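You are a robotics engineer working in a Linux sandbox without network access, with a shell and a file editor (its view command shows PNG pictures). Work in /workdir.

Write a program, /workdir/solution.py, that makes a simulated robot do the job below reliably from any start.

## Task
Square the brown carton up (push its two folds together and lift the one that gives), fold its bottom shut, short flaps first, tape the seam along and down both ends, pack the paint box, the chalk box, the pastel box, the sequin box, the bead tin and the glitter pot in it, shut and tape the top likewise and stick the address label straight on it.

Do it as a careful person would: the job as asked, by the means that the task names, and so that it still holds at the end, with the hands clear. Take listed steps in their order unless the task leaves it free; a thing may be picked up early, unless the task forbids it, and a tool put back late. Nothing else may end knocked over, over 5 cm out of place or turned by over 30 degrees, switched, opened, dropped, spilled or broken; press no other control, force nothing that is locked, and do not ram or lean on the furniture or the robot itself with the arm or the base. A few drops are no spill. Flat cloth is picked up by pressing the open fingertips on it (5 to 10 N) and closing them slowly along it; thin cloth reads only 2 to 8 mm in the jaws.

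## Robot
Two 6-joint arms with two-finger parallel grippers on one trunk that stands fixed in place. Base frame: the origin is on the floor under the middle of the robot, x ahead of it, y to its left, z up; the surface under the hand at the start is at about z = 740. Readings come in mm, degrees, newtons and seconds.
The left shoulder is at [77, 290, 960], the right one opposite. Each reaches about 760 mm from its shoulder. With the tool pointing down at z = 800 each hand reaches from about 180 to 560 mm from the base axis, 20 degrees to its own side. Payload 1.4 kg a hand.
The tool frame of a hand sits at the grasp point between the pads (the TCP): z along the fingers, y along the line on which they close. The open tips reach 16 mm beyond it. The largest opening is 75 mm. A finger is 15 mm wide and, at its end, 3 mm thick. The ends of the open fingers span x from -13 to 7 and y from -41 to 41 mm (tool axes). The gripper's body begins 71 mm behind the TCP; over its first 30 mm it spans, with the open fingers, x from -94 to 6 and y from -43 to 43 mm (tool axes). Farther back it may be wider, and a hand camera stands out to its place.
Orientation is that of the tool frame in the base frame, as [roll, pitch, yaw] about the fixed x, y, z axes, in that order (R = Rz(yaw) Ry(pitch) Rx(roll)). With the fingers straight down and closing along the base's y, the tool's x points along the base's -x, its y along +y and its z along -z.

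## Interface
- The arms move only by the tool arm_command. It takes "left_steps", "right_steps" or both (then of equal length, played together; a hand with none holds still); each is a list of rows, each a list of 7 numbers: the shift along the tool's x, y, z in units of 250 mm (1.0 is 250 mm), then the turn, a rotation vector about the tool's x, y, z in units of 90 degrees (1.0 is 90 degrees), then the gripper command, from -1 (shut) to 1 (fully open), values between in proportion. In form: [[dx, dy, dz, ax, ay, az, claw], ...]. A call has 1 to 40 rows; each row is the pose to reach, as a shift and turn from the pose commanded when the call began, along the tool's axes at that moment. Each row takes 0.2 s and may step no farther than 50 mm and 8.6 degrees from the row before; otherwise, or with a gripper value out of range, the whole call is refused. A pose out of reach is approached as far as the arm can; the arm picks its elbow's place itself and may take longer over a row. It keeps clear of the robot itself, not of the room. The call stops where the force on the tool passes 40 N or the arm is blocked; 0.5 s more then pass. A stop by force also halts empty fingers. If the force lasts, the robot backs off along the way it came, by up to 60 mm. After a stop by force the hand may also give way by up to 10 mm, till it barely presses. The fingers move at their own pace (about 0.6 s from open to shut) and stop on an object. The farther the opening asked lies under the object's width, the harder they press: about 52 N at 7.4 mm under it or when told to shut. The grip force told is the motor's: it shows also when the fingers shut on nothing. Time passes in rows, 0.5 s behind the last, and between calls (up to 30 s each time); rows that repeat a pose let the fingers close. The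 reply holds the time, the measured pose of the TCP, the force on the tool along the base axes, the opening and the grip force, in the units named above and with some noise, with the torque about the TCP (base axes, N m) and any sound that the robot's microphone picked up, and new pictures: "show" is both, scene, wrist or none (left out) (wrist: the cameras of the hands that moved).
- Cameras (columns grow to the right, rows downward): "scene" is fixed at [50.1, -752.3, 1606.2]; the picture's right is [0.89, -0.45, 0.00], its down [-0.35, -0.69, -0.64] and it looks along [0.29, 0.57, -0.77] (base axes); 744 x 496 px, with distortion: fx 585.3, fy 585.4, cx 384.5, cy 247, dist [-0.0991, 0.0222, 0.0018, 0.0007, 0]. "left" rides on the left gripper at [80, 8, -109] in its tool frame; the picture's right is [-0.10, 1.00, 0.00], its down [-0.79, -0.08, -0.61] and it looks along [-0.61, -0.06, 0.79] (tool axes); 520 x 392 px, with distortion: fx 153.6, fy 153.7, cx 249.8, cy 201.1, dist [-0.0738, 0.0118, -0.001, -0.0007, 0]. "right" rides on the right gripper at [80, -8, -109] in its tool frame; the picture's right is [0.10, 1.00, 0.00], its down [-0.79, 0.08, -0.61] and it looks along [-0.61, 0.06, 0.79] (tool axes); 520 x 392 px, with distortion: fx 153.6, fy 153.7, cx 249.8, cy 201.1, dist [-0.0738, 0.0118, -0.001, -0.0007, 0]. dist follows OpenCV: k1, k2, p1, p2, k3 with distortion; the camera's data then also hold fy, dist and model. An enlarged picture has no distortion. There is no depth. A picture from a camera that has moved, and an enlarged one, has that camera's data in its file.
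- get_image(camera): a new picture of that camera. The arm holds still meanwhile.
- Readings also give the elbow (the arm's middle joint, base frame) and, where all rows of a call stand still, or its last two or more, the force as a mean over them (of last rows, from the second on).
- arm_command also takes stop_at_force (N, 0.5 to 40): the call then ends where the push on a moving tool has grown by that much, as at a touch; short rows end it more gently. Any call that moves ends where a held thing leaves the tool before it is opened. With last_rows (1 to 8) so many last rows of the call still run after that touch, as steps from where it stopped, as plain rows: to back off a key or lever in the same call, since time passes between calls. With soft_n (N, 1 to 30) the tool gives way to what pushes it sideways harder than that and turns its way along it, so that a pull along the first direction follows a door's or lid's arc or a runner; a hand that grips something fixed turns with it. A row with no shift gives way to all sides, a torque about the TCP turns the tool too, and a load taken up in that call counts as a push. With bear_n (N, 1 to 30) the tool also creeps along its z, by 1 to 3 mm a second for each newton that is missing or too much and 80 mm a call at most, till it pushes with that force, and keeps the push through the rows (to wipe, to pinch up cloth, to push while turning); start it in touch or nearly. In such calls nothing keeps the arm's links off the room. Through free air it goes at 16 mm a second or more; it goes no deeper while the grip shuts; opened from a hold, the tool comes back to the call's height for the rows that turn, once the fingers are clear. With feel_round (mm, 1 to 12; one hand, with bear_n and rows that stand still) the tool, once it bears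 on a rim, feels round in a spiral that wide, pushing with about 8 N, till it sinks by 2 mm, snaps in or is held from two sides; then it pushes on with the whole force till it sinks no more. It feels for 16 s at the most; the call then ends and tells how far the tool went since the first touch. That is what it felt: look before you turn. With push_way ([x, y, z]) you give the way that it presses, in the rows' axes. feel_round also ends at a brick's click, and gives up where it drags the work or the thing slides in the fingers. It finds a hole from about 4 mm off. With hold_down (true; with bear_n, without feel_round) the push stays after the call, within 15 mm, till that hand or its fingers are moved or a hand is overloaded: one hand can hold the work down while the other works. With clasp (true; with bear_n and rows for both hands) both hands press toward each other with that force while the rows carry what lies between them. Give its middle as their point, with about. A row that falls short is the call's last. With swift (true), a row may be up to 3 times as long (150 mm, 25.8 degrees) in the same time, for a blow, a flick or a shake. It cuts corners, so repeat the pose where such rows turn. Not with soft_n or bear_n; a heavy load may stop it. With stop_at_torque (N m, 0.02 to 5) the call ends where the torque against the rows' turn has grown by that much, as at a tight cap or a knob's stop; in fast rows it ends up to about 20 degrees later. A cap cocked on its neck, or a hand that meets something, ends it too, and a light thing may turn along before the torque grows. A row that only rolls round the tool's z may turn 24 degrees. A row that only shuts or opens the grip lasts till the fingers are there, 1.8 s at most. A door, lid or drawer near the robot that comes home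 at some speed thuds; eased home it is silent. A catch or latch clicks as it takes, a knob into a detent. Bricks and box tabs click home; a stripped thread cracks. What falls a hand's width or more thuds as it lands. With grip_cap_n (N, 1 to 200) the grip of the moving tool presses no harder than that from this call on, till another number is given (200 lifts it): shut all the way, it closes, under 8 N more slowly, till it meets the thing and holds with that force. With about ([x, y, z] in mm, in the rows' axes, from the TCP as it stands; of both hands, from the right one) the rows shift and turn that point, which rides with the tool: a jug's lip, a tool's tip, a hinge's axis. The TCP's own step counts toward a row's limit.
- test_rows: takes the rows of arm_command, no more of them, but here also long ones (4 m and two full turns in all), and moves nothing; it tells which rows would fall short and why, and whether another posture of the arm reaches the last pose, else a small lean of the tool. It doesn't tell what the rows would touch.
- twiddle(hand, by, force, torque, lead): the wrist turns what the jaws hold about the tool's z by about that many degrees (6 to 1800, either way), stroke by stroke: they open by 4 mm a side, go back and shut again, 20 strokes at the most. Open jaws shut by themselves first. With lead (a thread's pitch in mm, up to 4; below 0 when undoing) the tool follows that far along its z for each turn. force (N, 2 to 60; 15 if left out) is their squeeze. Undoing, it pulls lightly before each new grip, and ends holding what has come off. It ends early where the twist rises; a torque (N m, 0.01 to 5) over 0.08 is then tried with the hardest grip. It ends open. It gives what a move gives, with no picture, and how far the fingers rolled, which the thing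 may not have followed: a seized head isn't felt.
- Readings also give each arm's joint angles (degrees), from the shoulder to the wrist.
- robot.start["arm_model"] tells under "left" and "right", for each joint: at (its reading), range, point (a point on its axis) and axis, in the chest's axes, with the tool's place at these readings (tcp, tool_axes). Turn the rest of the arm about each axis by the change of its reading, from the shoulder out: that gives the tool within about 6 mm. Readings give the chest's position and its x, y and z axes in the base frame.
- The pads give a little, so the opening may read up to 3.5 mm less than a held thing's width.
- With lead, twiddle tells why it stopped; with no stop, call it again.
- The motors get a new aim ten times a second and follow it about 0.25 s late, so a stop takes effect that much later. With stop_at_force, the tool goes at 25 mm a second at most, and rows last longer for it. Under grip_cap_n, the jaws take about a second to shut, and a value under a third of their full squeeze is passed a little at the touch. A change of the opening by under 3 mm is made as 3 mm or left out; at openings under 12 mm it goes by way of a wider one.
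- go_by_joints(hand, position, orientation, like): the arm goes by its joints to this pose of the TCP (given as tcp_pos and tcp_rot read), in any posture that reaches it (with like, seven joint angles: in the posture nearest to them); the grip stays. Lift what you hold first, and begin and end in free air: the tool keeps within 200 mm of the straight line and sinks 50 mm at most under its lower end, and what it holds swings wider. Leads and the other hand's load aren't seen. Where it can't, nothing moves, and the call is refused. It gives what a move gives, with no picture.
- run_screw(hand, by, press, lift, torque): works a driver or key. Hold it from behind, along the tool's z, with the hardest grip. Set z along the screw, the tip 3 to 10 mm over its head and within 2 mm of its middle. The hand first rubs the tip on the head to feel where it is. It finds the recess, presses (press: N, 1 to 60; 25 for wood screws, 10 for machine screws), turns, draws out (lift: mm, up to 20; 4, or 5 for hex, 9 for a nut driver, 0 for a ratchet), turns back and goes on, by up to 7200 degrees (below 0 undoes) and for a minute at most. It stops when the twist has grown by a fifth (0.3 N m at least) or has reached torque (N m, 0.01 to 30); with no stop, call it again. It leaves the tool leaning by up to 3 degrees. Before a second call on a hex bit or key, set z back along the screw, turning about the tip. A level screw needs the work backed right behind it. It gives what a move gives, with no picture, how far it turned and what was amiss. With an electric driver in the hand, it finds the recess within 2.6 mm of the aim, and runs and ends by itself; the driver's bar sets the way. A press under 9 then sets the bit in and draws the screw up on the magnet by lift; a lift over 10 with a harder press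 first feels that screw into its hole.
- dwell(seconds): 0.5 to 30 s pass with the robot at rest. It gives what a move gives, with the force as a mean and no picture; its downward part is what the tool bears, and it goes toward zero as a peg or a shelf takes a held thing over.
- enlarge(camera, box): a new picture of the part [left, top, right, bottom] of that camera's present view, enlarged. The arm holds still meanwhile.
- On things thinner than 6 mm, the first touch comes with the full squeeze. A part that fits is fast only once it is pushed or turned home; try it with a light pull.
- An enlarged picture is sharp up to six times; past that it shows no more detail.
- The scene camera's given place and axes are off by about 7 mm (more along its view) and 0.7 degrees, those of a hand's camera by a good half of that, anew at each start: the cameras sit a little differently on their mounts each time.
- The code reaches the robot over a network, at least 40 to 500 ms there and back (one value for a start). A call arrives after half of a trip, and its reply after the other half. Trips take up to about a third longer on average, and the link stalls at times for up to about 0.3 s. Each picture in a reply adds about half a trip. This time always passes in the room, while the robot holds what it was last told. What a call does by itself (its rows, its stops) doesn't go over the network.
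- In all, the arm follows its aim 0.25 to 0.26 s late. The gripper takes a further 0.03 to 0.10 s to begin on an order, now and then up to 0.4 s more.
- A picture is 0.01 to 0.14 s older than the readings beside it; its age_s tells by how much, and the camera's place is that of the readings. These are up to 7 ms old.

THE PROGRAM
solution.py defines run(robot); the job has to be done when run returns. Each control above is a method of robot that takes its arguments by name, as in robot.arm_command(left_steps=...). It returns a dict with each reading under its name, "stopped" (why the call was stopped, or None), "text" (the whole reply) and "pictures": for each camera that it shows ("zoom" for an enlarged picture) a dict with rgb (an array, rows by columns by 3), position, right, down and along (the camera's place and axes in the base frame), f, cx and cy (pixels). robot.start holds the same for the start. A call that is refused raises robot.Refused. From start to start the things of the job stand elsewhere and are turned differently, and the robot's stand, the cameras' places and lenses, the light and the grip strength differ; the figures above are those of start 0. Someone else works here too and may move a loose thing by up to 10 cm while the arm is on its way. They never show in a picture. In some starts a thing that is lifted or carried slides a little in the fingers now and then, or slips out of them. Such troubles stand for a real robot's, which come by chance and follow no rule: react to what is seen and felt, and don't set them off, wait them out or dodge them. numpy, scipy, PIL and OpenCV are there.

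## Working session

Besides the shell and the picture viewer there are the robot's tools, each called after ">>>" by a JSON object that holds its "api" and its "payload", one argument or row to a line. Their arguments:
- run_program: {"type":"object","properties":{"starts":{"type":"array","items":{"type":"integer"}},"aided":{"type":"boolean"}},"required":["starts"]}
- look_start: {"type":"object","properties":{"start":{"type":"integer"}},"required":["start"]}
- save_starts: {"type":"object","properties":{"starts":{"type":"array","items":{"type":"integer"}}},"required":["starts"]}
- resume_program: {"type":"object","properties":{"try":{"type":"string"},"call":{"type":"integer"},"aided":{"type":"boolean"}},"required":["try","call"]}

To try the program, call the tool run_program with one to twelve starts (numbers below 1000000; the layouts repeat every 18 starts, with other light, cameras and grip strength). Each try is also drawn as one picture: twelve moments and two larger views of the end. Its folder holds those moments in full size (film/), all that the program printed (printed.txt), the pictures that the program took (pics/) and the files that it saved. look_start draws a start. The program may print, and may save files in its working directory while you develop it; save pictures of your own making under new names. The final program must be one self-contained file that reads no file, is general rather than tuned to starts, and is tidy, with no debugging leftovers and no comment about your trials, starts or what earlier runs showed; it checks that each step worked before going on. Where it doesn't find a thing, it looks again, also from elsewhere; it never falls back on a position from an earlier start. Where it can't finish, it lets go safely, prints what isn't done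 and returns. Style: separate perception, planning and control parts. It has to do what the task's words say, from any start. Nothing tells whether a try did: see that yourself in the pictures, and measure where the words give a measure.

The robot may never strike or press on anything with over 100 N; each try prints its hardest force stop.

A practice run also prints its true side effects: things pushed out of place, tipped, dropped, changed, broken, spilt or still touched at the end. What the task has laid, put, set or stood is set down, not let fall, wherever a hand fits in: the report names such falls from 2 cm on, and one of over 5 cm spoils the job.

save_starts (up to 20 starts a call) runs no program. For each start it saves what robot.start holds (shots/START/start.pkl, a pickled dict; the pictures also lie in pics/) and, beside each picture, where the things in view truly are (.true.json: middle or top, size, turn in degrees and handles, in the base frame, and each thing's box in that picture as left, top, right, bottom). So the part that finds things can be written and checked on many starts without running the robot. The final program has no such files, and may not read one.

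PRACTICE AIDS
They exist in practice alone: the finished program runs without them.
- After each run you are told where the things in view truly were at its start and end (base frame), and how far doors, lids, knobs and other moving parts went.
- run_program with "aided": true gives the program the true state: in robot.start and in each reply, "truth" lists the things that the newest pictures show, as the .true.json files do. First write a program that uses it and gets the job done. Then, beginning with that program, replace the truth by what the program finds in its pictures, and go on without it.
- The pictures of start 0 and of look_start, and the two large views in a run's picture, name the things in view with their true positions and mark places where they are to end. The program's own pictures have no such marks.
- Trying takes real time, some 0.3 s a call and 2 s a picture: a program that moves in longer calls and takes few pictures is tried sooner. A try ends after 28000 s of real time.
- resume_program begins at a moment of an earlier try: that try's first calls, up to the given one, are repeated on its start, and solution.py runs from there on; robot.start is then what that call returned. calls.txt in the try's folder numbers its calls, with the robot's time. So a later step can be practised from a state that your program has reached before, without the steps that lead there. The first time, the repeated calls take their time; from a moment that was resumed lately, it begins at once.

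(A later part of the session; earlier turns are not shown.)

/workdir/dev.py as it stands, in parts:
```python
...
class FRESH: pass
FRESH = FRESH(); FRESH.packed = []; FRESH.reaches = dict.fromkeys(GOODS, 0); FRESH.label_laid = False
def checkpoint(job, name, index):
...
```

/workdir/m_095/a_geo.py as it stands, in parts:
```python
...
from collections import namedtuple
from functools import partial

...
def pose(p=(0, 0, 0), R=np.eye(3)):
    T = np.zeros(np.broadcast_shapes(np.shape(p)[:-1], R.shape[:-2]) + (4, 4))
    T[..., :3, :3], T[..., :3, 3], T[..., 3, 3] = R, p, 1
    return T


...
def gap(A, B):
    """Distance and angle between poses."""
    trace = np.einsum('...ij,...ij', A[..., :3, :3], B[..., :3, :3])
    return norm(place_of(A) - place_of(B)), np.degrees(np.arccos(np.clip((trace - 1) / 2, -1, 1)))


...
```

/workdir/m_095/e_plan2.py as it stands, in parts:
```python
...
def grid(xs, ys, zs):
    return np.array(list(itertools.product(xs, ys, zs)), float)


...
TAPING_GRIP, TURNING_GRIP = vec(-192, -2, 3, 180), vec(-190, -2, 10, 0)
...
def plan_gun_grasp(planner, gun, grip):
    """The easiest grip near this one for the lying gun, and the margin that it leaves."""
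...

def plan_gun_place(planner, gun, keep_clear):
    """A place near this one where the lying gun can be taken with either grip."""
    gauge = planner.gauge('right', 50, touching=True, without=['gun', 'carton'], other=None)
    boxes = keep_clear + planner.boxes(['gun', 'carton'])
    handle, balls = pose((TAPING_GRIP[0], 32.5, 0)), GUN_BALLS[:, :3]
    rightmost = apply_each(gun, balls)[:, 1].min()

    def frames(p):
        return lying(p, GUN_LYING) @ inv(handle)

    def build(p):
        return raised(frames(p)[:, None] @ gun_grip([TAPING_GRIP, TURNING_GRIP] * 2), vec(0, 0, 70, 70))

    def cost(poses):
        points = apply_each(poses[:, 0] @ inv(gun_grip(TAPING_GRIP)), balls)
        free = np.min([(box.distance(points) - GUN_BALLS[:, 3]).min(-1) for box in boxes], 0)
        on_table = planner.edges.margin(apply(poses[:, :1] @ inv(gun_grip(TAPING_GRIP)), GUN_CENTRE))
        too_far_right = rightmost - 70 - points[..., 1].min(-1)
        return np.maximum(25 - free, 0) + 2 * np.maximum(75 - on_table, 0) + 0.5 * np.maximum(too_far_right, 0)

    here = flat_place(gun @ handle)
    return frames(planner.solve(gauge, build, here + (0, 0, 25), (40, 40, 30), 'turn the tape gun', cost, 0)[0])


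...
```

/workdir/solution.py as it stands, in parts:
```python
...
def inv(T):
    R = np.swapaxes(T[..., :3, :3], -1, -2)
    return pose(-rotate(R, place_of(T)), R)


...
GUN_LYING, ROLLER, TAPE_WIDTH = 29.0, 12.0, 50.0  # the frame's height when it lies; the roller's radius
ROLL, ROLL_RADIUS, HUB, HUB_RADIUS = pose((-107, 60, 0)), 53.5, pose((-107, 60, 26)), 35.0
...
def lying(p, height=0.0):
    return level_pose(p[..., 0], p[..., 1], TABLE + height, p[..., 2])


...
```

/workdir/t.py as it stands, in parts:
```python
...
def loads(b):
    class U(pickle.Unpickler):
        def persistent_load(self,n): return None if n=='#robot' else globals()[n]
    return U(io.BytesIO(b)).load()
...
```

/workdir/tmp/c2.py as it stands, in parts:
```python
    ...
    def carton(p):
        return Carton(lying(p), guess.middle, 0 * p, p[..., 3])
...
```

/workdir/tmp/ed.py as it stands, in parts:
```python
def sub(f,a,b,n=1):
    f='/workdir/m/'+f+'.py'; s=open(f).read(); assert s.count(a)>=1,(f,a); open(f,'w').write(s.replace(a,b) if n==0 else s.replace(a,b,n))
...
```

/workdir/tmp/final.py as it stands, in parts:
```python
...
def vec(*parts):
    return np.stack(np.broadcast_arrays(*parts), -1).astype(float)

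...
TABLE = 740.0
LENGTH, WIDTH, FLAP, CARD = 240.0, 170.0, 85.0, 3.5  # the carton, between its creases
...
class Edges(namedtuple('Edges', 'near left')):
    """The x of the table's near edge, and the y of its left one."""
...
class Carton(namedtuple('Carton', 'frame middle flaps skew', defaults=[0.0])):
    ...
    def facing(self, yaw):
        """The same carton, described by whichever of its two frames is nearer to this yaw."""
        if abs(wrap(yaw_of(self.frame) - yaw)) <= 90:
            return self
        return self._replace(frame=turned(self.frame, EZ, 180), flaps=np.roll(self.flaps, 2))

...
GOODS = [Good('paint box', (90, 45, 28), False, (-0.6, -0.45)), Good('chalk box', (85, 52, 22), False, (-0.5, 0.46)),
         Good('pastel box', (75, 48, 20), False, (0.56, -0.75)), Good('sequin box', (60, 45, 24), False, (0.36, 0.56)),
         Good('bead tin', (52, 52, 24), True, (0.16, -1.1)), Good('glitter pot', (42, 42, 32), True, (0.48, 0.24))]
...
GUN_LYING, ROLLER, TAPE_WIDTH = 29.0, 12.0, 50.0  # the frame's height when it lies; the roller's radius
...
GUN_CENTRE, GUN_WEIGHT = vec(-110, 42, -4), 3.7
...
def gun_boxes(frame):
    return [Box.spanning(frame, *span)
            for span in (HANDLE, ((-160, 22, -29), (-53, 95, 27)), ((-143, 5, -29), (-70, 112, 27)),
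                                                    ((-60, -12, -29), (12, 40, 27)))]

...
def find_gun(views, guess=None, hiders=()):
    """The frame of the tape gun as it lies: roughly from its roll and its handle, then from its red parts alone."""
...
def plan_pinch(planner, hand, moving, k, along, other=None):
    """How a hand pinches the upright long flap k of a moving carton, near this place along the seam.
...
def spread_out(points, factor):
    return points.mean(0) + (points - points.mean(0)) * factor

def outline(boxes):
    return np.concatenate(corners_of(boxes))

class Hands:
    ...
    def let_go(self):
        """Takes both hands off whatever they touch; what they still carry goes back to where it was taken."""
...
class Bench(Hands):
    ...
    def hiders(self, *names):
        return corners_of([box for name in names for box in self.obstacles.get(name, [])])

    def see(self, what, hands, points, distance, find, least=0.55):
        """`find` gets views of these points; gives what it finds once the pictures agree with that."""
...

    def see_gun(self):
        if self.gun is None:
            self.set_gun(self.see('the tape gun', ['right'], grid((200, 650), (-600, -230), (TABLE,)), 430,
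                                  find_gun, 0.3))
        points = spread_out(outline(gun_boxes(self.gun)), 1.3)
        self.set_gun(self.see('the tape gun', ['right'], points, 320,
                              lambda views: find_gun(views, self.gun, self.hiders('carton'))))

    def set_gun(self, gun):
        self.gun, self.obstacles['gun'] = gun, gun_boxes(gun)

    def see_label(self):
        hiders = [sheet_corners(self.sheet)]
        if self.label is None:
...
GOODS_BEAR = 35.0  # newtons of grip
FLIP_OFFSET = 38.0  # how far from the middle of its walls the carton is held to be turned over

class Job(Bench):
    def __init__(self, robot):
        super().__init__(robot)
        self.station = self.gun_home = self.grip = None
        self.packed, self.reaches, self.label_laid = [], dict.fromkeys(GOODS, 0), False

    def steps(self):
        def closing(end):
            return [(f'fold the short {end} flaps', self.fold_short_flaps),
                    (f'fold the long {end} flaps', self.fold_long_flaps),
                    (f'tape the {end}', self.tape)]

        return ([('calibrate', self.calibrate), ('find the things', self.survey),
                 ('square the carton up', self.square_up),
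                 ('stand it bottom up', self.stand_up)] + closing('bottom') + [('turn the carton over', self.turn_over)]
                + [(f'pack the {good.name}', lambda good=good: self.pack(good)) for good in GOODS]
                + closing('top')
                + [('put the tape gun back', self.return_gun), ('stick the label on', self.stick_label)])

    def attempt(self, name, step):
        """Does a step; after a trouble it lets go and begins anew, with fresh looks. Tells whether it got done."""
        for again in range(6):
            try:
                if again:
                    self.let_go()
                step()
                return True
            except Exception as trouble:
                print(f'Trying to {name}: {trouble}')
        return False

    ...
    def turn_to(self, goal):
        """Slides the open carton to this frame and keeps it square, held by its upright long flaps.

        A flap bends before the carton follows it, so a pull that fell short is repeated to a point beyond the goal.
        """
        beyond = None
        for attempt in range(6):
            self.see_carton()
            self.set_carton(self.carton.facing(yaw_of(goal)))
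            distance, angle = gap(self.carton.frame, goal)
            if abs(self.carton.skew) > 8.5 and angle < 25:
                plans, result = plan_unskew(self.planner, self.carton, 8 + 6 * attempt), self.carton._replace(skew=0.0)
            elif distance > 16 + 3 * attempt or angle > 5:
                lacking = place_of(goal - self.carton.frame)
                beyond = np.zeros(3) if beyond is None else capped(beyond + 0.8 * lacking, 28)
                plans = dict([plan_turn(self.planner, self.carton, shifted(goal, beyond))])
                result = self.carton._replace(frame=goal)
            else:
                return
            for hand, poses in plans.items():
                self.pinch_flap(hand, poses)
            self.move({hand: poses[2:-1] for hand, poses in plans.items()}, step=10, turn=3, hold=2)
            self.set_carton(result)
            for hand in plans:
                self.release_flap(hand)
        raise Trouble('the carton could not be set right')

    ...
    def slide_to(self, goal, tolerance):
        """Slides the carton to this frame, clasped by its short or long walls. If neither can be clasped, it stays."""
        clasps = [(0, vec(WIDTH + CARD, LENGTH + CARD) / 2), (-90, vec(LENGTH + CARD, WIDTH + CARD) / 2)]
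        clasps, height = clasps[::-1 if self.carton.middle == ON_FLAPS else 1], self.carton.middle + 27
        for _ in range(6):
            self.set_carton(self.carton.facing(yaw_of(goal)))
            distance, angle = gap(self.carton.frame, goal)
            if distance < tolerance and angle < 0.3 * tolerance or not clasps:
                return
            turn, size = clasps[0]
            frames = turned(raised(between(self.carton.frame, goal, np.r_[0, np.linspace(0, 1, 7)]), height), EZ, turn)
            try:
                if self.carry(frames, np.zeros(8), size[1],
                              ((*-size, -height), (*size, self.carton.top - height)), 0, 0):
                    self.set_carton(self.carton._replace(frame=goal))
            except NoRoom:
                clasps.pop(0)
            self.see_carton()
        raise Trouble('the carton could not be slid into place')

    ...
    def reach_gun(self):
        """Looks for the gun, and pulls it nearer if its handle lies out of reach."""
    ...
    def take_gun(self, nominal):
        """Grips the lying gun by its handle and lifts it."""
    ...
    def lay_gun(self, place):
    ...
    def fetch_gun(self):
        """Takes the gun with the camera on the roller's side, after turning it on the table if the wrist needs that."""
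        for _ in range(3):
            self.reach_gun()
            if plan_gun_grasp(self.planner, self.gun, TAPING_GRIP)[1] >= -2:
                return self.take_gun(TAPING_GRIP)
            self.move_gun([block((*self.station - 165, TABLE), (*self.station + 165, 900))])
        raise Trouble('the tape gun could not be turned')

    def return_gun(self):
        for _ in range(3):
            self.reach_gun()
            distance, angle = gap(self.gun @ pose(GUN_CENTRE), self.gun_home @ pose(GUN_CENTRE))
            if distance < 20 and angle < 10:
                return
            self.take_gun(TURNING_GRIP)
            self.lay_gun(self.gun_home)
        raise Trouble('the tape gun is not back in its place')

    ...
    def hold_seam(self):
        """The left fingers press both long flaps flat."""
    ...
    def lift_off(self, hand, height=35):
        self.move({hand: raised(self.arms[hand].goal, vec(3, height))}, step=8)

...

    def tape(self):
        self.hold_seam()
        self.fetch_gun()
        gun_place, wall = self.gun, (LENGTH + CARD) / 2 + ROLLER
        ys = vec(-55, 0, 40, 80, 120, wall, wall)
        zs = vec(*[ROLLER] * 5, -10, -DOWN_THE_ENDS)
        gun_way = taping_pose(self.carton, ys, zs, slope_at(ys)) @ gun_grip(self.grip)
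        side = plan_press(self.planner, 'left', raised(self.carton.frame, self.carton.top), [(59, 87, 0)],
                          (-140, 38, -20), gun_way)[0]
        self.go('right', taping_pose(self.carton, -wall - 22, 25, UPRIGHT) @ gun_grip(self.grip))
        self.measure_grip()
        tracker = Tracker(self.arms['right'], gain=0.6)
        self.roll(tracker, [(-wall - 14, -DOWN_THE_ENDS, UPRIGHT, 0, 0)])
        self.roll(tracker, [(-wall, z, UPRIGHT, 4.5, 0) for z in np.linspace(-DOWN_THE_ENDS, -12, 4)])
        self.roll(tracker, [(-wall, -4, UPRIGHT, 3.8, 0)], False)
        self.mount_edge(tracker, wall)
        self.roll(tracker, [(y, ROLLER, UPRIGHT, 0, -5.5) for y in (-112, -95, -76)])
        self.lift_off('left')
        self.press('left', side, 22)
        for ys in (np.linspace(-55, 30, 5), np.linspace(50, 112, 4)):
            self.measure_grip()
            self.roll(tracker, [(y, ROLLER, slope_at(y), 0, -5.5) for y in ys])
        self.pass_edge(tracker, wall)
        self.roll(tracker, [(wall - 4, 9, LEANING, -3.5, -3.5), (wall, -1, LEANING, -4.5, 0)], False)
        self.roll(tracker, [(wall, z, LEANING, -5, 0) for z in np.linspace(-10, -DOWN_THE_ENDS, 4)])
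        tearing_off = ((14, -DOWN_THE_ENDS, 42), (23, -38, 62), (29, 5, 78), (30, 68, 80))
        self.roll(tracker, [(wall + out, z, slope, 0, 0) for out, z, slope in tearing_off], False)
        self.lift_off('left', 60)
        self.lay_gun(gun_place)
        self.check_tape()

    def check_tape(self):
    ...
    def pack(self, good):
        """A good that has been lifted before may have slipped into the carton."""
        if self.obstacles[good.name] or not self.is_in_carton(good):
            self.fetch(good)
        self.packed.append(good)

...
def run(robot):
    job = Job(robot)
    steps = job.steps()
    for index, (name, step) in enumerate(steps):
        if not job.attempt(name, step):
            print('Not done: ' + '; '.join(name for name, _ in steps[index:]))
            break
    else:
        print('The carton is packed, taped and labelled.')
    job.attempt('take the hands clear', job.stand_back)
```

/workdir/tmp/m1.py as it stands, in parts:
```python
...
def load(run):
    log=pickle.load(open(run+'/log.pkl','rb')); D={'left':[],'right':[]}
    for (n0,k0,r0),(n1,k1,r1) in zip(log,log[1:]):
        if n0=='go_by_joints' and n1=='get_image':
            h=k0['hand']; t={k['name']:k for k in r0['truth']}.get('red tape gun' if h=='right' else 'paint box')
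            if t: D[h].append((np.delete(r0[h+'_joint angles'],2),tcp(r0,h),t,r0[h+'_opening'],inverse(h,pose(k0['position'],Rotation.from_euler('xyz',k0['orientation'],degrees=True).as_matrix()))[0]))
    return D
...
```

View /workdir/tmp/a.png

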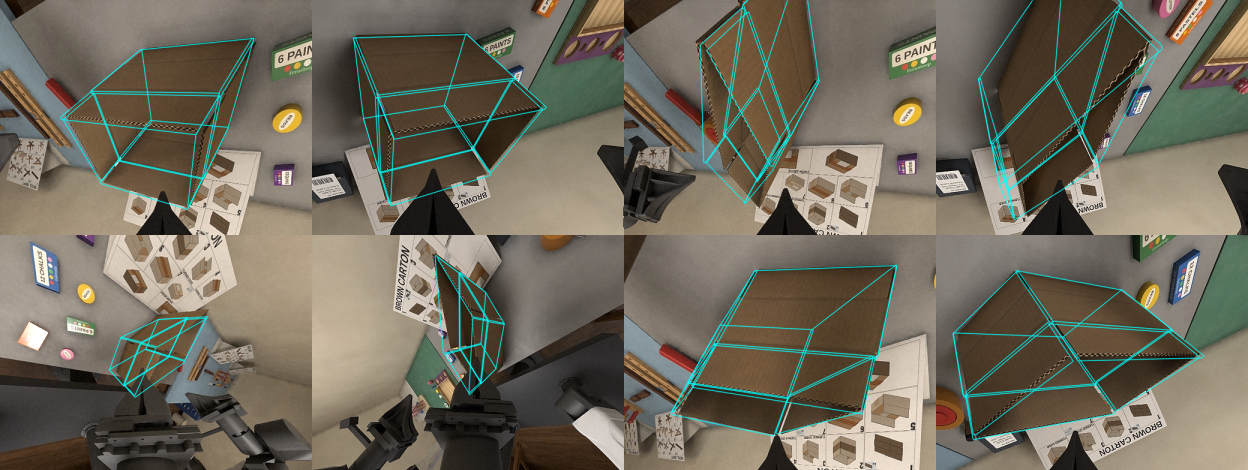

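```bash
cd /workdir && cat > tmp/c3.py <<'E'
from t import *
import t as _t
seen={}
for d in sorted(glob.glob('/workdir/runs/09[0-4]_start*')+glob.glob('/workdir/runs/08[5-9]_start*'),reverse=True):
    s=int(d.split('start')[1]); 
    try: st=pickle.load(open(d+'/states.pkl','rb'))
    except Exception: continue
    if '4' in st and s%18 not in seen: seen[s%18]=(d,st['4'][1])
for l in sorted(seen):
    j=loads(seen[l][1])[0]; j.planner.calibration=j.rig.calibration; out=[]
    if 'edges' not in vars(j.planner): j.planner.edges=Edges(150,500)
    for sk in (-6,6):
        c=j.carton.facing(-5)._replace(skew=float(sk))
        skews = c.skew * vec(1, 1, 0.5, 0, 0, 0, 0) - np.sign(c.skew) * 8 * vec(0, 0, 0, 0, 1, 0, 0)
        moving, options = c._replace(frame=np.tile(c.frame, (len(skews), 1, 1)), skew=skews), []
        for k in (1, 3):
            merit, left = plan_pinch(j.planner, 'left', moving, k, 70)
            m2, right = plan_pinch(j.planner, 'right', moving, 4 - k, -70, left)
            options.append(min(merit,m2))
        out.append(round(max(options),1))
    print(l,seen[l][0][-12:],j.station,'skew %.1f'%j.carton.skew,out)
E
./py tmp/c3.py; for d in runs/09[0-4]_start*; do awk '/^== 4 /{f=1} /^== 5 /{f=0} f && /SEE/{for(i=1;i<=NF;i++) if($i=="sk") printf "%s ", $(i+1)} END{printf "| "}' $d/dev.txt; done
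```

```text
Still running in the background as job /tmp/bash_jobs.1000/76423067ddd8 (pid 22509).
```

```bash
cat /tmp/bash_jobs.1000/76423067ddd8/stdout | cut -c1-600; cat /tmp/bash_jobs.1000/76423067ddd8/stderr | tail -5; ps aux --sort=-%cpu | head -5 | cut -c1-200
```

```text
USER       PID %CPU %MEM    VSZ   RSS TTY      STAT START   TIME COMMAND
root     19883  0.9  0.0      0     0 ?        I    09:27   1:27 [kdamond.0]
root         1  0.3  0.3  66432 14508 ?        S<Ll Dec24   4:37 /process_api --firecracker-init --addr 0.0.0.0:2024 --max-ws-buffer-size 32768 --block-local-connections --log-vsock-port 5002 --contro
```

```bash
kill -INT 22512; sleep 2; cat /tmp/bash_jobs.1000/76423067ddd8/stdout | cut -c1-900; cat /tmp/bash_jobs.1000/76423067ddd8/stderr | tail -25 | cut -c1-200; ps aux --sort=-%cpu | head -3 | cut -c1-200
```

```text
0 /092_start72 [ 392.2 -100. ] skew -10.0 [np.float64(5.0), np.float64(5.0)]
1 /087_start37 [ 425. -120.] skew 0.4 [np.float64(-1.7), np.float64(0.7)]
2 /094_start92 [425. -50.] skew 6.8 [np.float64(5.5), np.float64(5.4)]
3 /092_start75 [425. -40.] skew -1.0 [np.float64(5.7), np.float64(5.3)]
4 /091_start58 [425. -90.] skew 2.1 [np.float64(5.5), np.float64(5.6)]
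5 /094_start95 [419. -40.] skew -14.6 [np.float64(4.8), np.float64(4.8)]
6 /094_start96 [425. -40.] skew 0.3 [np.float64(5.1), np.float64(5.0)]
7 /094_start97 [425. -90.] skew -13.5 [np.float64(0.6), np.float64(4.4)]
8 /094_start98 [425. -40.] skew 1.1 [np.float64(4.9), np.float64(4.8)]
9 /091_start63 [425. -80.] skew -12.3 [np.float64(4.2), np.float64(3.9)]
10 094_start100 [425. -40.] skew -9.0 [np.float64(4.5), np.float64(4.6)]
11 094_start101 [396. -40.] skew -5.6 [np.float64(6.6), np.float64(6.7)]
12 094_start102 [425. -40.] skew 1.8 [np.float64(5.4), np.float64(5.3)]
13 094_start103 [383.1 -80. ] skew -6.3 [np.float64(5.2), np.float64(5.4)]
14 094_start104 [ 397.8 -110. ] skew -10.4 [np.float64(4.9), np.float64(4.5)]
| -11 1 0 | 3 -0 | 2 0 | -1 0 | -15 2 0 | -0 0 | -13 1 0 | 2 0 | -3 0 | -7 0 | -10 3 0 | 1 0 | -10 2 0 | -0 0 | -11 2 -0 | 2 0 | -4 0 | -5 -0 | -15 3 -0 | 0 0 | -11 -12 2 0 0 | | -10 3 0 | -6 0 | 2 0 | -6 0 | -11 3 0 | 1 0 | -4 0 | 6 -0 | -15 3 0 | 0 0 | -14 4 -0 | 1 0 | 
                ~~~~~~~~~~^^^^^^^^^^^^^^^^^^^^^^^^^^^^^^^^^^^^^^^^^^^^^^
  File "/workdir/m/e_plan2.py", line 185, in plan_pinch
    best, margin = planner.choose(gauge, build, (along * (2 - k), 0), (40, 20))
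                   ~~~~~~~~~~~~~~^^^^^^^^^^^^^^^^^^^^^^^^^^^^^^^^^^^^^^^^^^^^^^
  File "/workdir/m/e_plan.py", line 104, in choose
    best, _ = search(merit, centre, spread, rounds)
              ~~~~~~^^^^^^^^^^^^^^^^^^^^^^^^^^^^^^^
  File "/workdir/m/a_geo.py", line 170, in search
    merits = merit(tried)
  File "/workdir/m/e_plan.py", line 100, in merit
    room, free, poses = margins(tried)
                        ~~~~~~~^^^^^^^
  File "/workdir/m/e_plan.py", line 97, in margins
    return room.min(-1) - self.ROOM, gauge(q).min(-1), poses
                                     ~~~~~^^^
  File "/workdir/m/e_plan.py", line 53, in __call__
    return free if self.other is None else np.minimum(free, self.from_other(q))
                                                            ~~~~~~~~~~~~~~~^^^
  File "/workdir/m/e_plan.py", line 56, in from_other
    return self.apart(arm_balls(self.hand, q, self.carried), self.other) - 20
           ~~~~~~~~~~^^^^^^^^^^^^^^^^^^^^^^^^^^^^^^^^^^^^^^^^^^^^^^^^^^^
  File "/workdir/m/e_plan.py", line 62, in apart
    return (np.sqrt(np.maximum(squares, 0)) - ra[:, None] - rb).min((-1, -2))
                    ~~~~~~~~~~^^^^^^^^^^^^
KeyboardInterrupt
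USER       PID %CPU %MEM    VSZ   RSS TTY      STAT START   TIME COMMAND
root     19883  0.9  0.0      0     0 ?        I    09:27   1:27 [kdamond.0]
```

```bash
cd /workdir && head -24 m/a_geo.py && ./py - <<'E'
from ed import *
sub('h_job',"""        self.station = self.gun_home = self.grip = None
        self.packed, self.reaches, self.label_laid = [], dict.fromkeys(GOODS, 0), False
""","""        self.station = self.gun_home = self.gun_rest = self.grip = None
        self.packed, self.reaches = [], dict.fromkeys(GOODS, 0)
        self.troubled = self.tape_laid = self.label_laid = False
""")
sub('h_job',"""        return ([('calibrate', self.calibrate), ('find the things', self.survey),
                 ('square the carton up', self.square_up),
                 ('stand it bottom up', self.stand_up)] + closing('bottom') + [('turn the carton over', self.turn_over)]
                + [(f'pack the {good.name}', lambda good=good: self.pack(good)) for good in GOODS]
                + closing('top')
                + [('put the tape gun back', self.return_gun), ('stick the label on', self.stick_label)])
""","""        return [('calibrate', self.calibrate),
                ('find the things', self.survey),
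                ('square the carton up', self.square_up),
                ('stand it bottom up', self.stand_up),
                *closing('bottom'),
                ('lay the tape gun aside', lambda: self.return_gun(self.gun_rest, 25)),
                ('turn the carton over', self.turn_over),
                *[(f'pack the {good.name}', partial(self.pack, good)) for good in GOODS],
                *closing('top'),
                (TIDYING, lambda: self.return_gun(self.gun_home, 10)),
                ('stick the label on', self.stick_label)]
""")
sub('h_job',"""        for again in range(6):
            try:
                if again:
                    self.let_go()
                step()
                return True
            except Exception as trouble:
""","""        for _ in range(6):
            try:
                if self.troubled:
                    self.let_go()
                step()
                self.troubled = False
                return True
            except Exception as trouble:
                self.troubled = True
""")
sub('h_job',"""FLIP_OFFSET = 38.0  # how far from the middle of its walls the carton is held to be turned over
""","""FLIP_OFFSET = 38.0  # how far from the middle of its walls the carton is held to be turned over
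SQUARE_ENOUGH = 5.5  # degrees; farther out of square, a short flap catches on a long one and shears the carton
TIDYING = 'put the tape gun back'  # the one step that no later one depends on
""")
sub('h_job',"abs(self.carton.skew) > 8.5 and angle < 25:","abs(self.carton.skew) > SQUARE_ENOUGH + attempt / 2 and angle < 25:")
sub('h_job',"""    def return_gun(self):
        for _ in range(3):
            self.reach_gun()
            distance, angle = gap(self.gun @ pose(GUN_CENTRE), self.gun_home @ pose(GUN_CENTRE))
            if distance < 20 and angle < 10:
                return
            self.take_gun(TURNING_GRIP)
            self.lay_gun(self.gun_home)
""","""    def return_gun(self, place, tolerance):
        for _ in range(3):
            self.reach_gun()
            distance, angle = gap(self.gun @ pose(GUN_CENTRE), place @ pose(GUN_CENTRE))
            if distance < 2 * tolerance and angle < tolerance:
                return
            self.take_gun(plan_gun_carry(self.planner, self.gun, place))
            self.lay_gun(place)
""")
sub('h_job',"""    def tape(self):
        self.hold_seam()
        self.fetch_gun()
        gun_place, wall = self.gun, (LENGTH + CARD) / 2 + ROLLER
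""","""    def tape(self):
        \"\"\"Tape that was laid before a trouble is laid anew only if the check finds it wanting.\"\"\"
        if not self.tape_laid:
            self.hold_seam()
            self.fetch_gun()
            self.lay_tape()
            self.tape_laid = True
            self.lift_off('left', 60)
            self.lay_gun(self.gun_rest)
        self.tape_laid = False
        self.check_tape()

    def lay_tape(self):
        \"\"\"Rolls the gun up one end, along the seam and down the other end, and tears the tape off.\"\"\"
        wall = (LENGTH + CARD) / 2 + ROLLER
""")
sub('h_job',"""        self.lift_off('left', 60)
        self.lay_gun(gun_place)
        self.check_tape()
""","")
sub('h_job',"""            if plan_gun_grasp(self.planner, self.gun, TAPING_GRIP)[1] >= -2:
""","""            if plan_gun_grasp(self.planner, self.gun, TAPING_GRIP)[1] >= -2:
                self.gun_rest = self.gun if self.gun_rest is None else self.gun_rest
""")
sub('h_job',"""    job = Job(robot)
    steps = job.steps()
    for index, (name, step) in enumerate(steps):
        if not job.attempt(name, step):
            print('Not done: ' + '; '.join(name for name, _ in steps[index:]))
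            break
    else:
        print('The carton is packed, taped and labelled.')
    job.attempt('take the hands clear', job.stand_back)""","""    job, undone = Job(robot), []
    for name, step in job.steps():
        if set(undone) - {TIDYING} or not job.attempt(name, step):
            undone.append(name)
    job.attempt('take the hands clear', job.stand_back)
    print('Not done: ' + '; '.join(undone) if undone else 'The carton is packed, taped and labelled.')""")
sub('e_plan2',"""def plan_gun_place(planner, gun, keep_clear):""","""def plan_gun_carry(planner, gun, place):
    \"\"\"The grip for taking the lying gun to this place: the turning grip, unless only the other one leaves room.\"\"\"
    return max((TURNING_GRIP, TAPING_GRIP),
               key=lambda grip: min(-2, *(plan_gun_grasp(planner, frame, grip)[1] for frame in (gun, place))))


def plan_gun_place(planner, gun, keep_clear):""")
sub('g_job',"""    def see_gun(self):
        if self.gun is None:
            self.set_gun(self.see('the tape gun', ['right'], grid((200, 650), (-600, -230), (TABLE,)), 430,
                                  find_gun, 0.3))
        points = spread_out(outline(gun_boxes(self.gun)), 1.3)
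        self.set_gun(self.see('the tape gun', ['right'], points, 320,
                              lambda views: find_gun(views, self.gun, self.hiders('carton'))))
""","""    def see_gun(self):
        \"\"\"Looks near its last place and, failing that, all over the table's right.\"\"\"
        if self.gun is not None:
            with suppress(Trouble):
                return self.see_gun_near(self.gun)
        anywhere = grid((200, 650), (-600, -230), (TABLE,))
        self.see_gun_near(self.see('the tape gun', ['right'], anywhere, 430, find_gun, 0.3))

    def see_gun_near(self, guess):
        self.set_gun(guess)
        self.set_gun(self.see('the tape gun', ['right'], spread_out(outline(gun_boxes(guess)), 1.3), 320,
                              lambda views: find_gun(views, guess, self.hiders('carton'))))
""")
sub('a_geo',"from functools import","from contextlib import suppress\nfrom functools import")
E
grep -n "TAPING_GRIP *=\|TURNING_GRIP *=\|TAPING_GRIP, TURNING_GRIP =" m/*.py; grep -n "def labelling_place" -A10 m/e_plan2.py; python3 wrapl.py | head; cat final
```

```text
"""Squares a flat carton up, tapes its bottom, packs it, tapes its top and labels it, with two arms.

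Parts: geometry, the robot's body, the things of the job, perception, planning, control, and the job itself.
Lengths are in mm, angles in degrees, forces in N; poses are 4 x 4 matrices in the base frame.
"""
import itertools
import re
from collections import namedtuple
from functools import partial

import cv2
import numpy as np
from scipy.optimize import least_squares
from scipy.spatial.transform import Rotation


class Trouble(Exception):
    """A step could not be done as planned."""


class NoRoom(Trouble):
    """A move could not be planned; nothing has moved."""


m/e_plan2.py:252:TAPING_GRIP, TURNING_GRIP = vec(-192, -2, 3, 180), vec(-190, -2, 10, 0)
431:def labelling_place(station, label):
432-    """Where the carton leaves the right hand room at the feeder."""
433-    return level_pose(station[0], max(station[1], label[1, 3] + 300, -60), TABLE, LABELLING_YAW)
434-
435-
436-def label_place(carton, side=1):
437-    """Where the label belongs: along the seam, on the far flap. Side -1 is the near flap."""
438-    return carton.frame @ level_pose(side * LABEL_FROM_SEAM, 0, carton.top, 90)
439-
440-
441-def plan_label_pinch(planner, label, place):
#!/bin/bash
# the program without development parts
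cd /workdir; cat m/*.py | grep -v "^ *say(\|^ *e = rotate(inv(self.carton.frame), apply(self.arms" | cat -s > tmp/final.py
python3 - <<'P'
import re
s=open('/workdir/tmp/final.py').read()
s=re.sub(r'\n+(?=(?:# [=-]{5}.*\n)?(?:#.*\n)*(?:def|class) )', '\n\n\n', s) if 0 else s
src=''.join(l for f in sorted(__import__('glob').glob('/workdir/m/*.py')) for l in open(f) if not re.match(r' *(say\(|e = rotate\(inv\(self.carton.frame\), apply\(self.arms)',l))
open('/workdir/solution.py','w').write(src.rstrip('\n')+'\n')
P
python3 -m py_compile solution.py; grep -c "" solution.py; grep -n "say(\|traceback" solution.py; date +%T
```

```bash
cd /workdir && sed -i 's/FRESH.label_laid = False/FRESH.label_laid = FRESH.troubled = FRESH.tape_laid = False; FRESH.gun_rest = None/' dev.py && ./final && python3 -m pyflakes solution.py 2>/dev/null | head; awk 'length>120' solution.py | wc -l; rm -rf m_096; cp -r m m_096; cp solution.py tmp/final_096.py; diff tmp/final_095.py solution.py | grep -c '^[<>]'; timeout 100 ./py - <<'E'
from t import *
j,vs=loads(open('/workdir/tmp/j109.pkl','rb').read())
print([n for n,_ in Job.steps(j)])
t0=time.time(); print(plan_gun_carry(j.planner,j.gun,j.gun), plan_gun_carry(j.planner,lying(vec(430,-400,100),GUN_LYING),lying(vec(430,-400,105),GUN_LYING)), time.time()-t0)
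for yaw in (-40,-20,0,20,40,60,80,100,120):
    g=lying(vec(480,-420,yaw),GUN_LYING)@inv(ROLL); print(yaw,[round(float(plan_gun_grasp(j.planner,g,k)[1]),1) for k in (TURNING_GRIP,TAPING_GRIP)],plan_gun_carry(j.planner,g,g)[3])
E
```

```text
2906
12:08:09
0
100
['calibrate', 'find the things', 'square the carton up', 'stand it bottom up', 'fold the short bottom flaps', 'fold the long bottom flaps', 'tape the bottom', 'lay the tape gun aside', 'turn the carton over', 'pack the paint box', 'pack the chalk box', 'pack the pastel box', 'pack the sequin box', 'pack the bead tin', 'pack the glitter pot', 'fold the short top flaps', 'fold the long top flaps', 'tape the top', 'put the tape gun back', 'stick the label on']
[-190.   -2.   10.    0.] [-192.   -2.    3.  180.] 0.42298269271850586
-40 [19.7, -35.8] 0.0
-20 [21.4, -65.4] 0.0
0 [31.3, -38.2] 0.0
20 [31.3, -12.8] 0.0
40 [31.3, 8.7] 0.0
60 [23.2, 23.3] 0.0
80 [10.0, 7.2] 0.0
100 [-7.5, -5.2] 180.0
120 [-25.1, -16.2] 180.0
```

>>> {"api": "run_program", "payload": {
  "starts": [120,121,122,123,124,125,126,127,128,129,130,131]
}}

```text
start 120: the program ran to its end; ended at 1936 s after 770 calls; force stops 0; side effects: none; picture: runs/097_start120/film.png
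truly, at the start (base frame, mm): paint box middle [503.0, 244.0, 754.0], turned 0.0 degrees; brown carton inside top [393.0, 85.0, 828.0], turned -101.0 degrees; chalk box middle [419.0, 392.0, 751.0], turned 24.0 degrees; pastel box middle [368.0, 496.0, 750.0], turned 21.0 degrees; sequin box middle [587.0, 509.0, 752.0], turned 92.0 degrees; bead tin middle [538.0, 368.0, 752.0], turned 152.0 degrees; glitter pot middle [631.0, 354.0, 756.0], turned -166.0 degrees; address label middle [728.0, -326.0, 815.0], turned -77.0 degrees; brown carton back bottom flap middle [314.0, -73.0, 752.0], turned to 0.0 degrees (shut 90.0, open 0.0); brown carton right bottom flap middle [311.0, -108.0, 745.0], turned to -0.0 degrees (shut 90.0, open 0.0); brown carton front bottom flap middle [345.0, 94.0, 742.0], turned to 0.0 degrees (shut 90.0, open 0.0); brown carton back wall middle [406.0, -90.0, 752.0], turned to 178.0 degrees (shut 90.0, open 0.0); brown carton left bottom flap middle [355.0, 128.0, 749.0], turned to 0.0 degrees (shut 90.0, open 0.0); brown carton right wall middle [399.0, -125.0, 745.0], turned to 2.0 degrees (shut 90.0, open 0.0); brown carton left wall middle [443.0, 112.0, 749.0], turned to 2.0 degrees (shut 90.0, open 0.0); brown carton back top flap middle [498.0, -107.0, 752.0], turned to 0.0 degrees (shut 90.0, open 0.0)
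truly, at the end (base frame, mm): brown carton middle [503.0, -54.0, 792.0], turned -113.0 degrees; paint box middle [450.0, -38.0, 761.0], turned -114.0 degrees; brown carton inside top [423.0, -20.0, 748.0], turned -113.0 degrees; chalk box middle [390.0, -4.0, 758.0], turned 65.0 degrees; pastel box middle [389.0, -8.0, 779.0], turned 66.0 degrees; sequin box middle [452.0, -39.0, 787.0], turned 66.0 degrees; bead tin middle [452.0, -36.0, 811.0], turned -81.0 degrees; glitter pot middle [389.0, -12.0, 805.0], turned 17.0 degrees; address label middle [456.0, -40.0, 845.0], turned -23.0 degrees; red tape gun middle [440.0, -332.0, 769.0], turned 14.0 degrees; brown carton right wall middle [375.0, -134.0, 792.0], turned to 88.7 degrees (shut 90.0, open 0.0); brown carton right top flap middle [391.0, -94.0, 839.0], turned to 90.0 degrees (shut 90.0, open 0.0); brown carton left top flap middle [454.0, 51.0, 839.0], turned to 90.0 degrees (shut 90.0, open 0.0); wooden gift tray middle [350.0, 680.0, 755.0], turned -90.0 degrees
truly, parts that move: brown carton back bottom flap turns from 90 (shut) to 0 (open) degrees: 0 at the start, 0 to 90.3 on the way, 90 at the end; brown carton right bottom flap turns from 90 (shut) to 0 (open) degrees: -0 at the start, -0 to 146.3 on the way, 89.7 at the end; brown carton front bottom flap turns from 90 (shut) to 0 (open) degrees: 0 at the start, -0.2 to 90.3 on the way, 90 at the end; brown carton back wall turns from 90 (shut) to 0 (open) degrees: 178 at the start, 45 to 178 on the way, 91.3 at the end; brown carton left bottom flap turns from 90 (shut) to 0 (open) degrees: 0 at the start, 0 to 147.2 on the way, 89.7 at the end; brown carton right wall turns from 90 (shut) to 0 (open) degrees: 2 at the start, 2 to 135 on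 the way, 88.7 at the end; brown carton left wall turns from 90 (shut) to 0 (open) degrees: 2 at the start, 2 to 104.8 on the way, 88.7 at the end; brown carton back top flap turns from 90 (shut) to 0 (open) degrees: 0 at the start, -0.5 to 90.3 on the way, 89.9 at the end
The carton is packed, taped and labelled.

start 121: the program ran to its end; ended at 2023 s after 838 calls; force stops 0; side effects: none; picture: runs/097_start121/film.png
truly, at the start (base frame, mm): brown carton middle [297.0, -35.0, 742.0], turned -83.0 degrees; paint box middle [571.0, 250.0, 754.0], turned 89.0 degrees; brown carton inside top [253.0, -40.0, 828.0], turned -83.0 degrees; chalk box middle [205.0, 190.0, 751.0], turned -68.0 degrees; pastel box middle [222.0, 298.0, 750.0], turned 24.0 degrees; sequin box middle [498.0, 208.0, 752.0], turned -177.0 degrees; bead tin middle [422.0, 286.0, 752.0], turned 13.0 degrees; glitter pot middle [413.0, 191.0, 756.0], turned -7.0 degrees; address label middle [602.0, -433.0, 815.0], turned -56.0 degrees; brown carton left wall middle [293.0, 0.0, 749.0], turned to 2.0 degrees (shut 90.0, open 0.0); brown carton left bottom flap middle [204.0, -11.0, 749.0], turned to 0.0 degrees (shut 90.0, open 0.0); brown carton front bottom flap middle [204.0, -46.0, 742.0], turned to 0.0 degrees (shut 90.0, open 0.0); brown carton left top flap middle [382.0, 11.0, 749.0], turned to 0.0 degrees (shut 90.0, open 0.0); brown carton front top flap middle [390.0, -24.0, 742.0], turned to 0.0 degrees (shut 90.0, open 0.0); brown carton back wall middle [317.0, -203.0, 752.0], turned to 178.0 degrees (shut 90.0, open 0.0); brown carton back bottom flap middle [224.0, -215.0, 752.0], turned to 0.0 degrees (shut 90.0, open 0.0)
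truly, at the end (base frame, mm): brown carton middle [468.0, -95.0, 792.0], turned -111.0 degrees; brown carton inside top [387.0, -64.0, 748.0], turned -111.0 degrees; chalk box middle [349.0, -53.0, 758.0], turned -115.0 degrees; pastel box middle [350.0, -52.0, 779.0], turned 67.0 degrees; sequin box middle [415.0, -83.0, 787.0], turned 69.0 degrees; bead tin middle [414.0, -77.0, 811.0], turned 18.0 degrees; glitter pot middle [351.0, -50.0, 805.0], turned 60.0 degrees; address label middle [422.0, -80.0, 845.0], turned -21.0 degrees; red tape gun middle [340.0, -439.0, 769.0], turned 12.0 degrees; brown carton right top flap middle [357.0, -138.0, 839.0], turned to 90.0 degrees (shut 90.0, open 0.0); brown carton right wall middle [342.0, -179.0, 792.0], turned to 88.9 degrees (shut 90.0, open 0.0); wooden gift tray middle [249.0, 530.0, 755.0], turned -90.0 degrees; brown carton front top flap middle [428.0, -79.0, 843.0], turned to 90.3 degrees (shut 90.0, open 0.0); brown carton back top flap middle [345.0, -51.0, 843.0], turned to 89.9 degrees (shut 90.0, open 0.0)
truly, parts that move: brown carton left wall turns from 90 (shut) to 0 (open) degrees: 2 at the start, 2 to 105.3 on the way, 88.9 at the end; brown carton left bottom flap turns from 90 (shut) to 0 (open) degrees: 0 at the start, 0 to 143.3 on the way, 89.7 at the end; brown carton front bottom flap turns from 90 (shut) to 0 (open) degrees: 0 at the start, 0 to 90.3 on the way, 90 at the end; brown carton left top flap turns from 90 (shut) to 0 (open) degrees: 0 at the start, 0 to 144.3 on the way, 90 at the end; brown carton front top flap turns from 90 (shut) to 0 (open) degrees: 0 at the start, -1.5 to 90.3 on the way, 90.3 at the end; brown carton back wall turns from 90 (shut) to 0 (open) degrees: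 178 at the start, 45 to 178 on the way, 91.1 at the end; brown carton back bottom flap turns from 90 (shut) to 0 (open) degrees: 0 at the start, -0.3 to 90.3 on the way, 90 at the end; brown carton back top flap turns from 90 (shut) to 0 (open) degrees: 0 at the start, -0.9 to 90.3 on the way, 89.9 at the end
The carton is packed, taped and labelled.

start 122: the program ran to its end; ended at 1807 s after 805 calls; force stops 0; side effects: none; picture: runs/097_start122/film.png
truly, at the start (base frame, mm): brown carton middle [348.0, -80.0, 742.0], turned -90.0 degrees; paint box middle [408.0, 126.0, 754.0], turned 124.0 degrees; brown carton inside top [303.0, -80.0, 828.0], turned -90.0 degrees; chalk box middle [222.0, 117.0, 751.0], turned -20.0 degrees; pastel box middle [289.0, 243.0, 750.0], turned -47.0 degrees; sequin box middle [556.0, 249.0, 752.0], turned -107.0 degrees; bead tin middle [531.0, 148.0, 752.0], turned 17.0 degrees; glitter pot middle [480.0, 271.0, 756.0], turned -25.0 degrees; address label middle [603.0, -510.0, 815.0], turned -90.0 degrees; brown carton front bottom flap middle [254.0, -80.0, 742.0], turned to 0.0 degrees (shut 90.0, open 0.0); brown carton back bottom flap middle [254.0, -250.0, 752.0], turned to 0.0 degrees (shut 90.0, open 0.0); brown carton left bottom flap middle [258.0, -45.0, 749.0], turned to 0.0 degrees (shut 90.0, open 0.0); brown carton back wall middle [348.0, -250.0, 752.0], turned to 178.0 degrees (shut 90.0, open 0.0); brown carton left wall middle [348.0, -45.0, 749.0], turned to 2.0 degrees (shut 90.0, open 0.0); wooden gift tray middle [250.0, 480.0, 755.0], turned -90.0 degrees; brown carton right bottom flap middle [258.0, -285.0, 745.0], turned to -0.0 degrees (shut 90.0, open 0.0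)
truly, at the end (base frame, mm): brown carton middle [472.0, -94.0, 792.0], turned -115.0 degrees; paint box middle [422.0, -75.0, 761.0], turned 61.0 degrees; brown carton inside top [393.0, -58.0, 748.0], turned -115.0 degrees; chalk box middle [356.0, -46.0, 758.0], turned 62.0 degrees; pastel box middle [360.0, -44.0, 779.0], turned 62.0 degrees; bead tin middle [422.0, -74.0, 811.0], turned -176.0 degrees; glitter pot middle [362.0, -47.0, 805.0], turned -74.0 degrees; address label middle [425.0, -77.0, 845.0], turned -24.0 degrees; red tape gun middle [347.0, -507.0, 769.0], turned 11.0 degrees; wooden gift tray middle [250.0, 480.0, 755.0], turned -90.0 degrees; brown carton right top flap middle [358.0, -131.0, 839.0], turned to 90.0 degrees (shut 90.0, open 0.0); brown carton right wall middle [341.0, -171.0, 792.0], turned to 88.2 degrees (shut 90.0, open 0.0); brown carton front top flap middle [433.0, -76.0, 843.0], turned to 90.3 degrees (shut 90.0, open 0.0); needle case middle [351.0, 658.0, 763.0], turned 90.0 degrees; brown carton back top flap middle [351.0, -44.0, 843.0], turned to 89.9 degrees (shut 90.0, open 0.0); round tape measure middle [294.0, 658.0, 752.0], turned 90.0 degrees
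truly, parts that move: brown carton front bottom flap turns from 90 (shut) to 0 (open) degrees: 0 at the start, -0.1 to 90.3 on the way, 90 at the end; brown carton back bottom flap turns from 90 (shut) to 0 (open) degrees: 0 at the start, -0.5 to 90.3 on the way, 90 at the end; brown carton left bottom flap turns from 90 (shut) to 0 (open) degrees: 0 at the start, 0 to 147 on the way, 89.7 at the end; brown carton back wall turns from 90 (shut) to 0 (open) degrees: 178 at the start, 45 to 178 on the way, 91.8 at the end; brown carton left wall turns from 90 (shut) to 0 (open) degrees: 2 at the start, 2 to 106.9 on the way, 88.2 at the end; brown carton right bottom flap turns from 90 (shut) to 0 (open) degrees: -0 at the start, -0 to 148 on the way, 89.7 at the end; brown carton right wall turns from 90 (shut) to 0 (open) degrees: 2 at the start, 2 to 135 on the way, 88.2 at the end; brown carton left top flap turns from 90 (shut) to 0 (open) degrees: 0 at the start, 0 to 148.2 on the way, 90.2 at the end
Trying to pack the paint box: a move was stopped: stopped in row 7 (left hand): the held thing left the tool; the commanded pose is now the measured one
The carton is packed, taped and labelled.

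start 123: the program ran to its end; ended at 1679 s after 753 calls; force stops 0; side effects: none; picture: runs/097_start123/film.png
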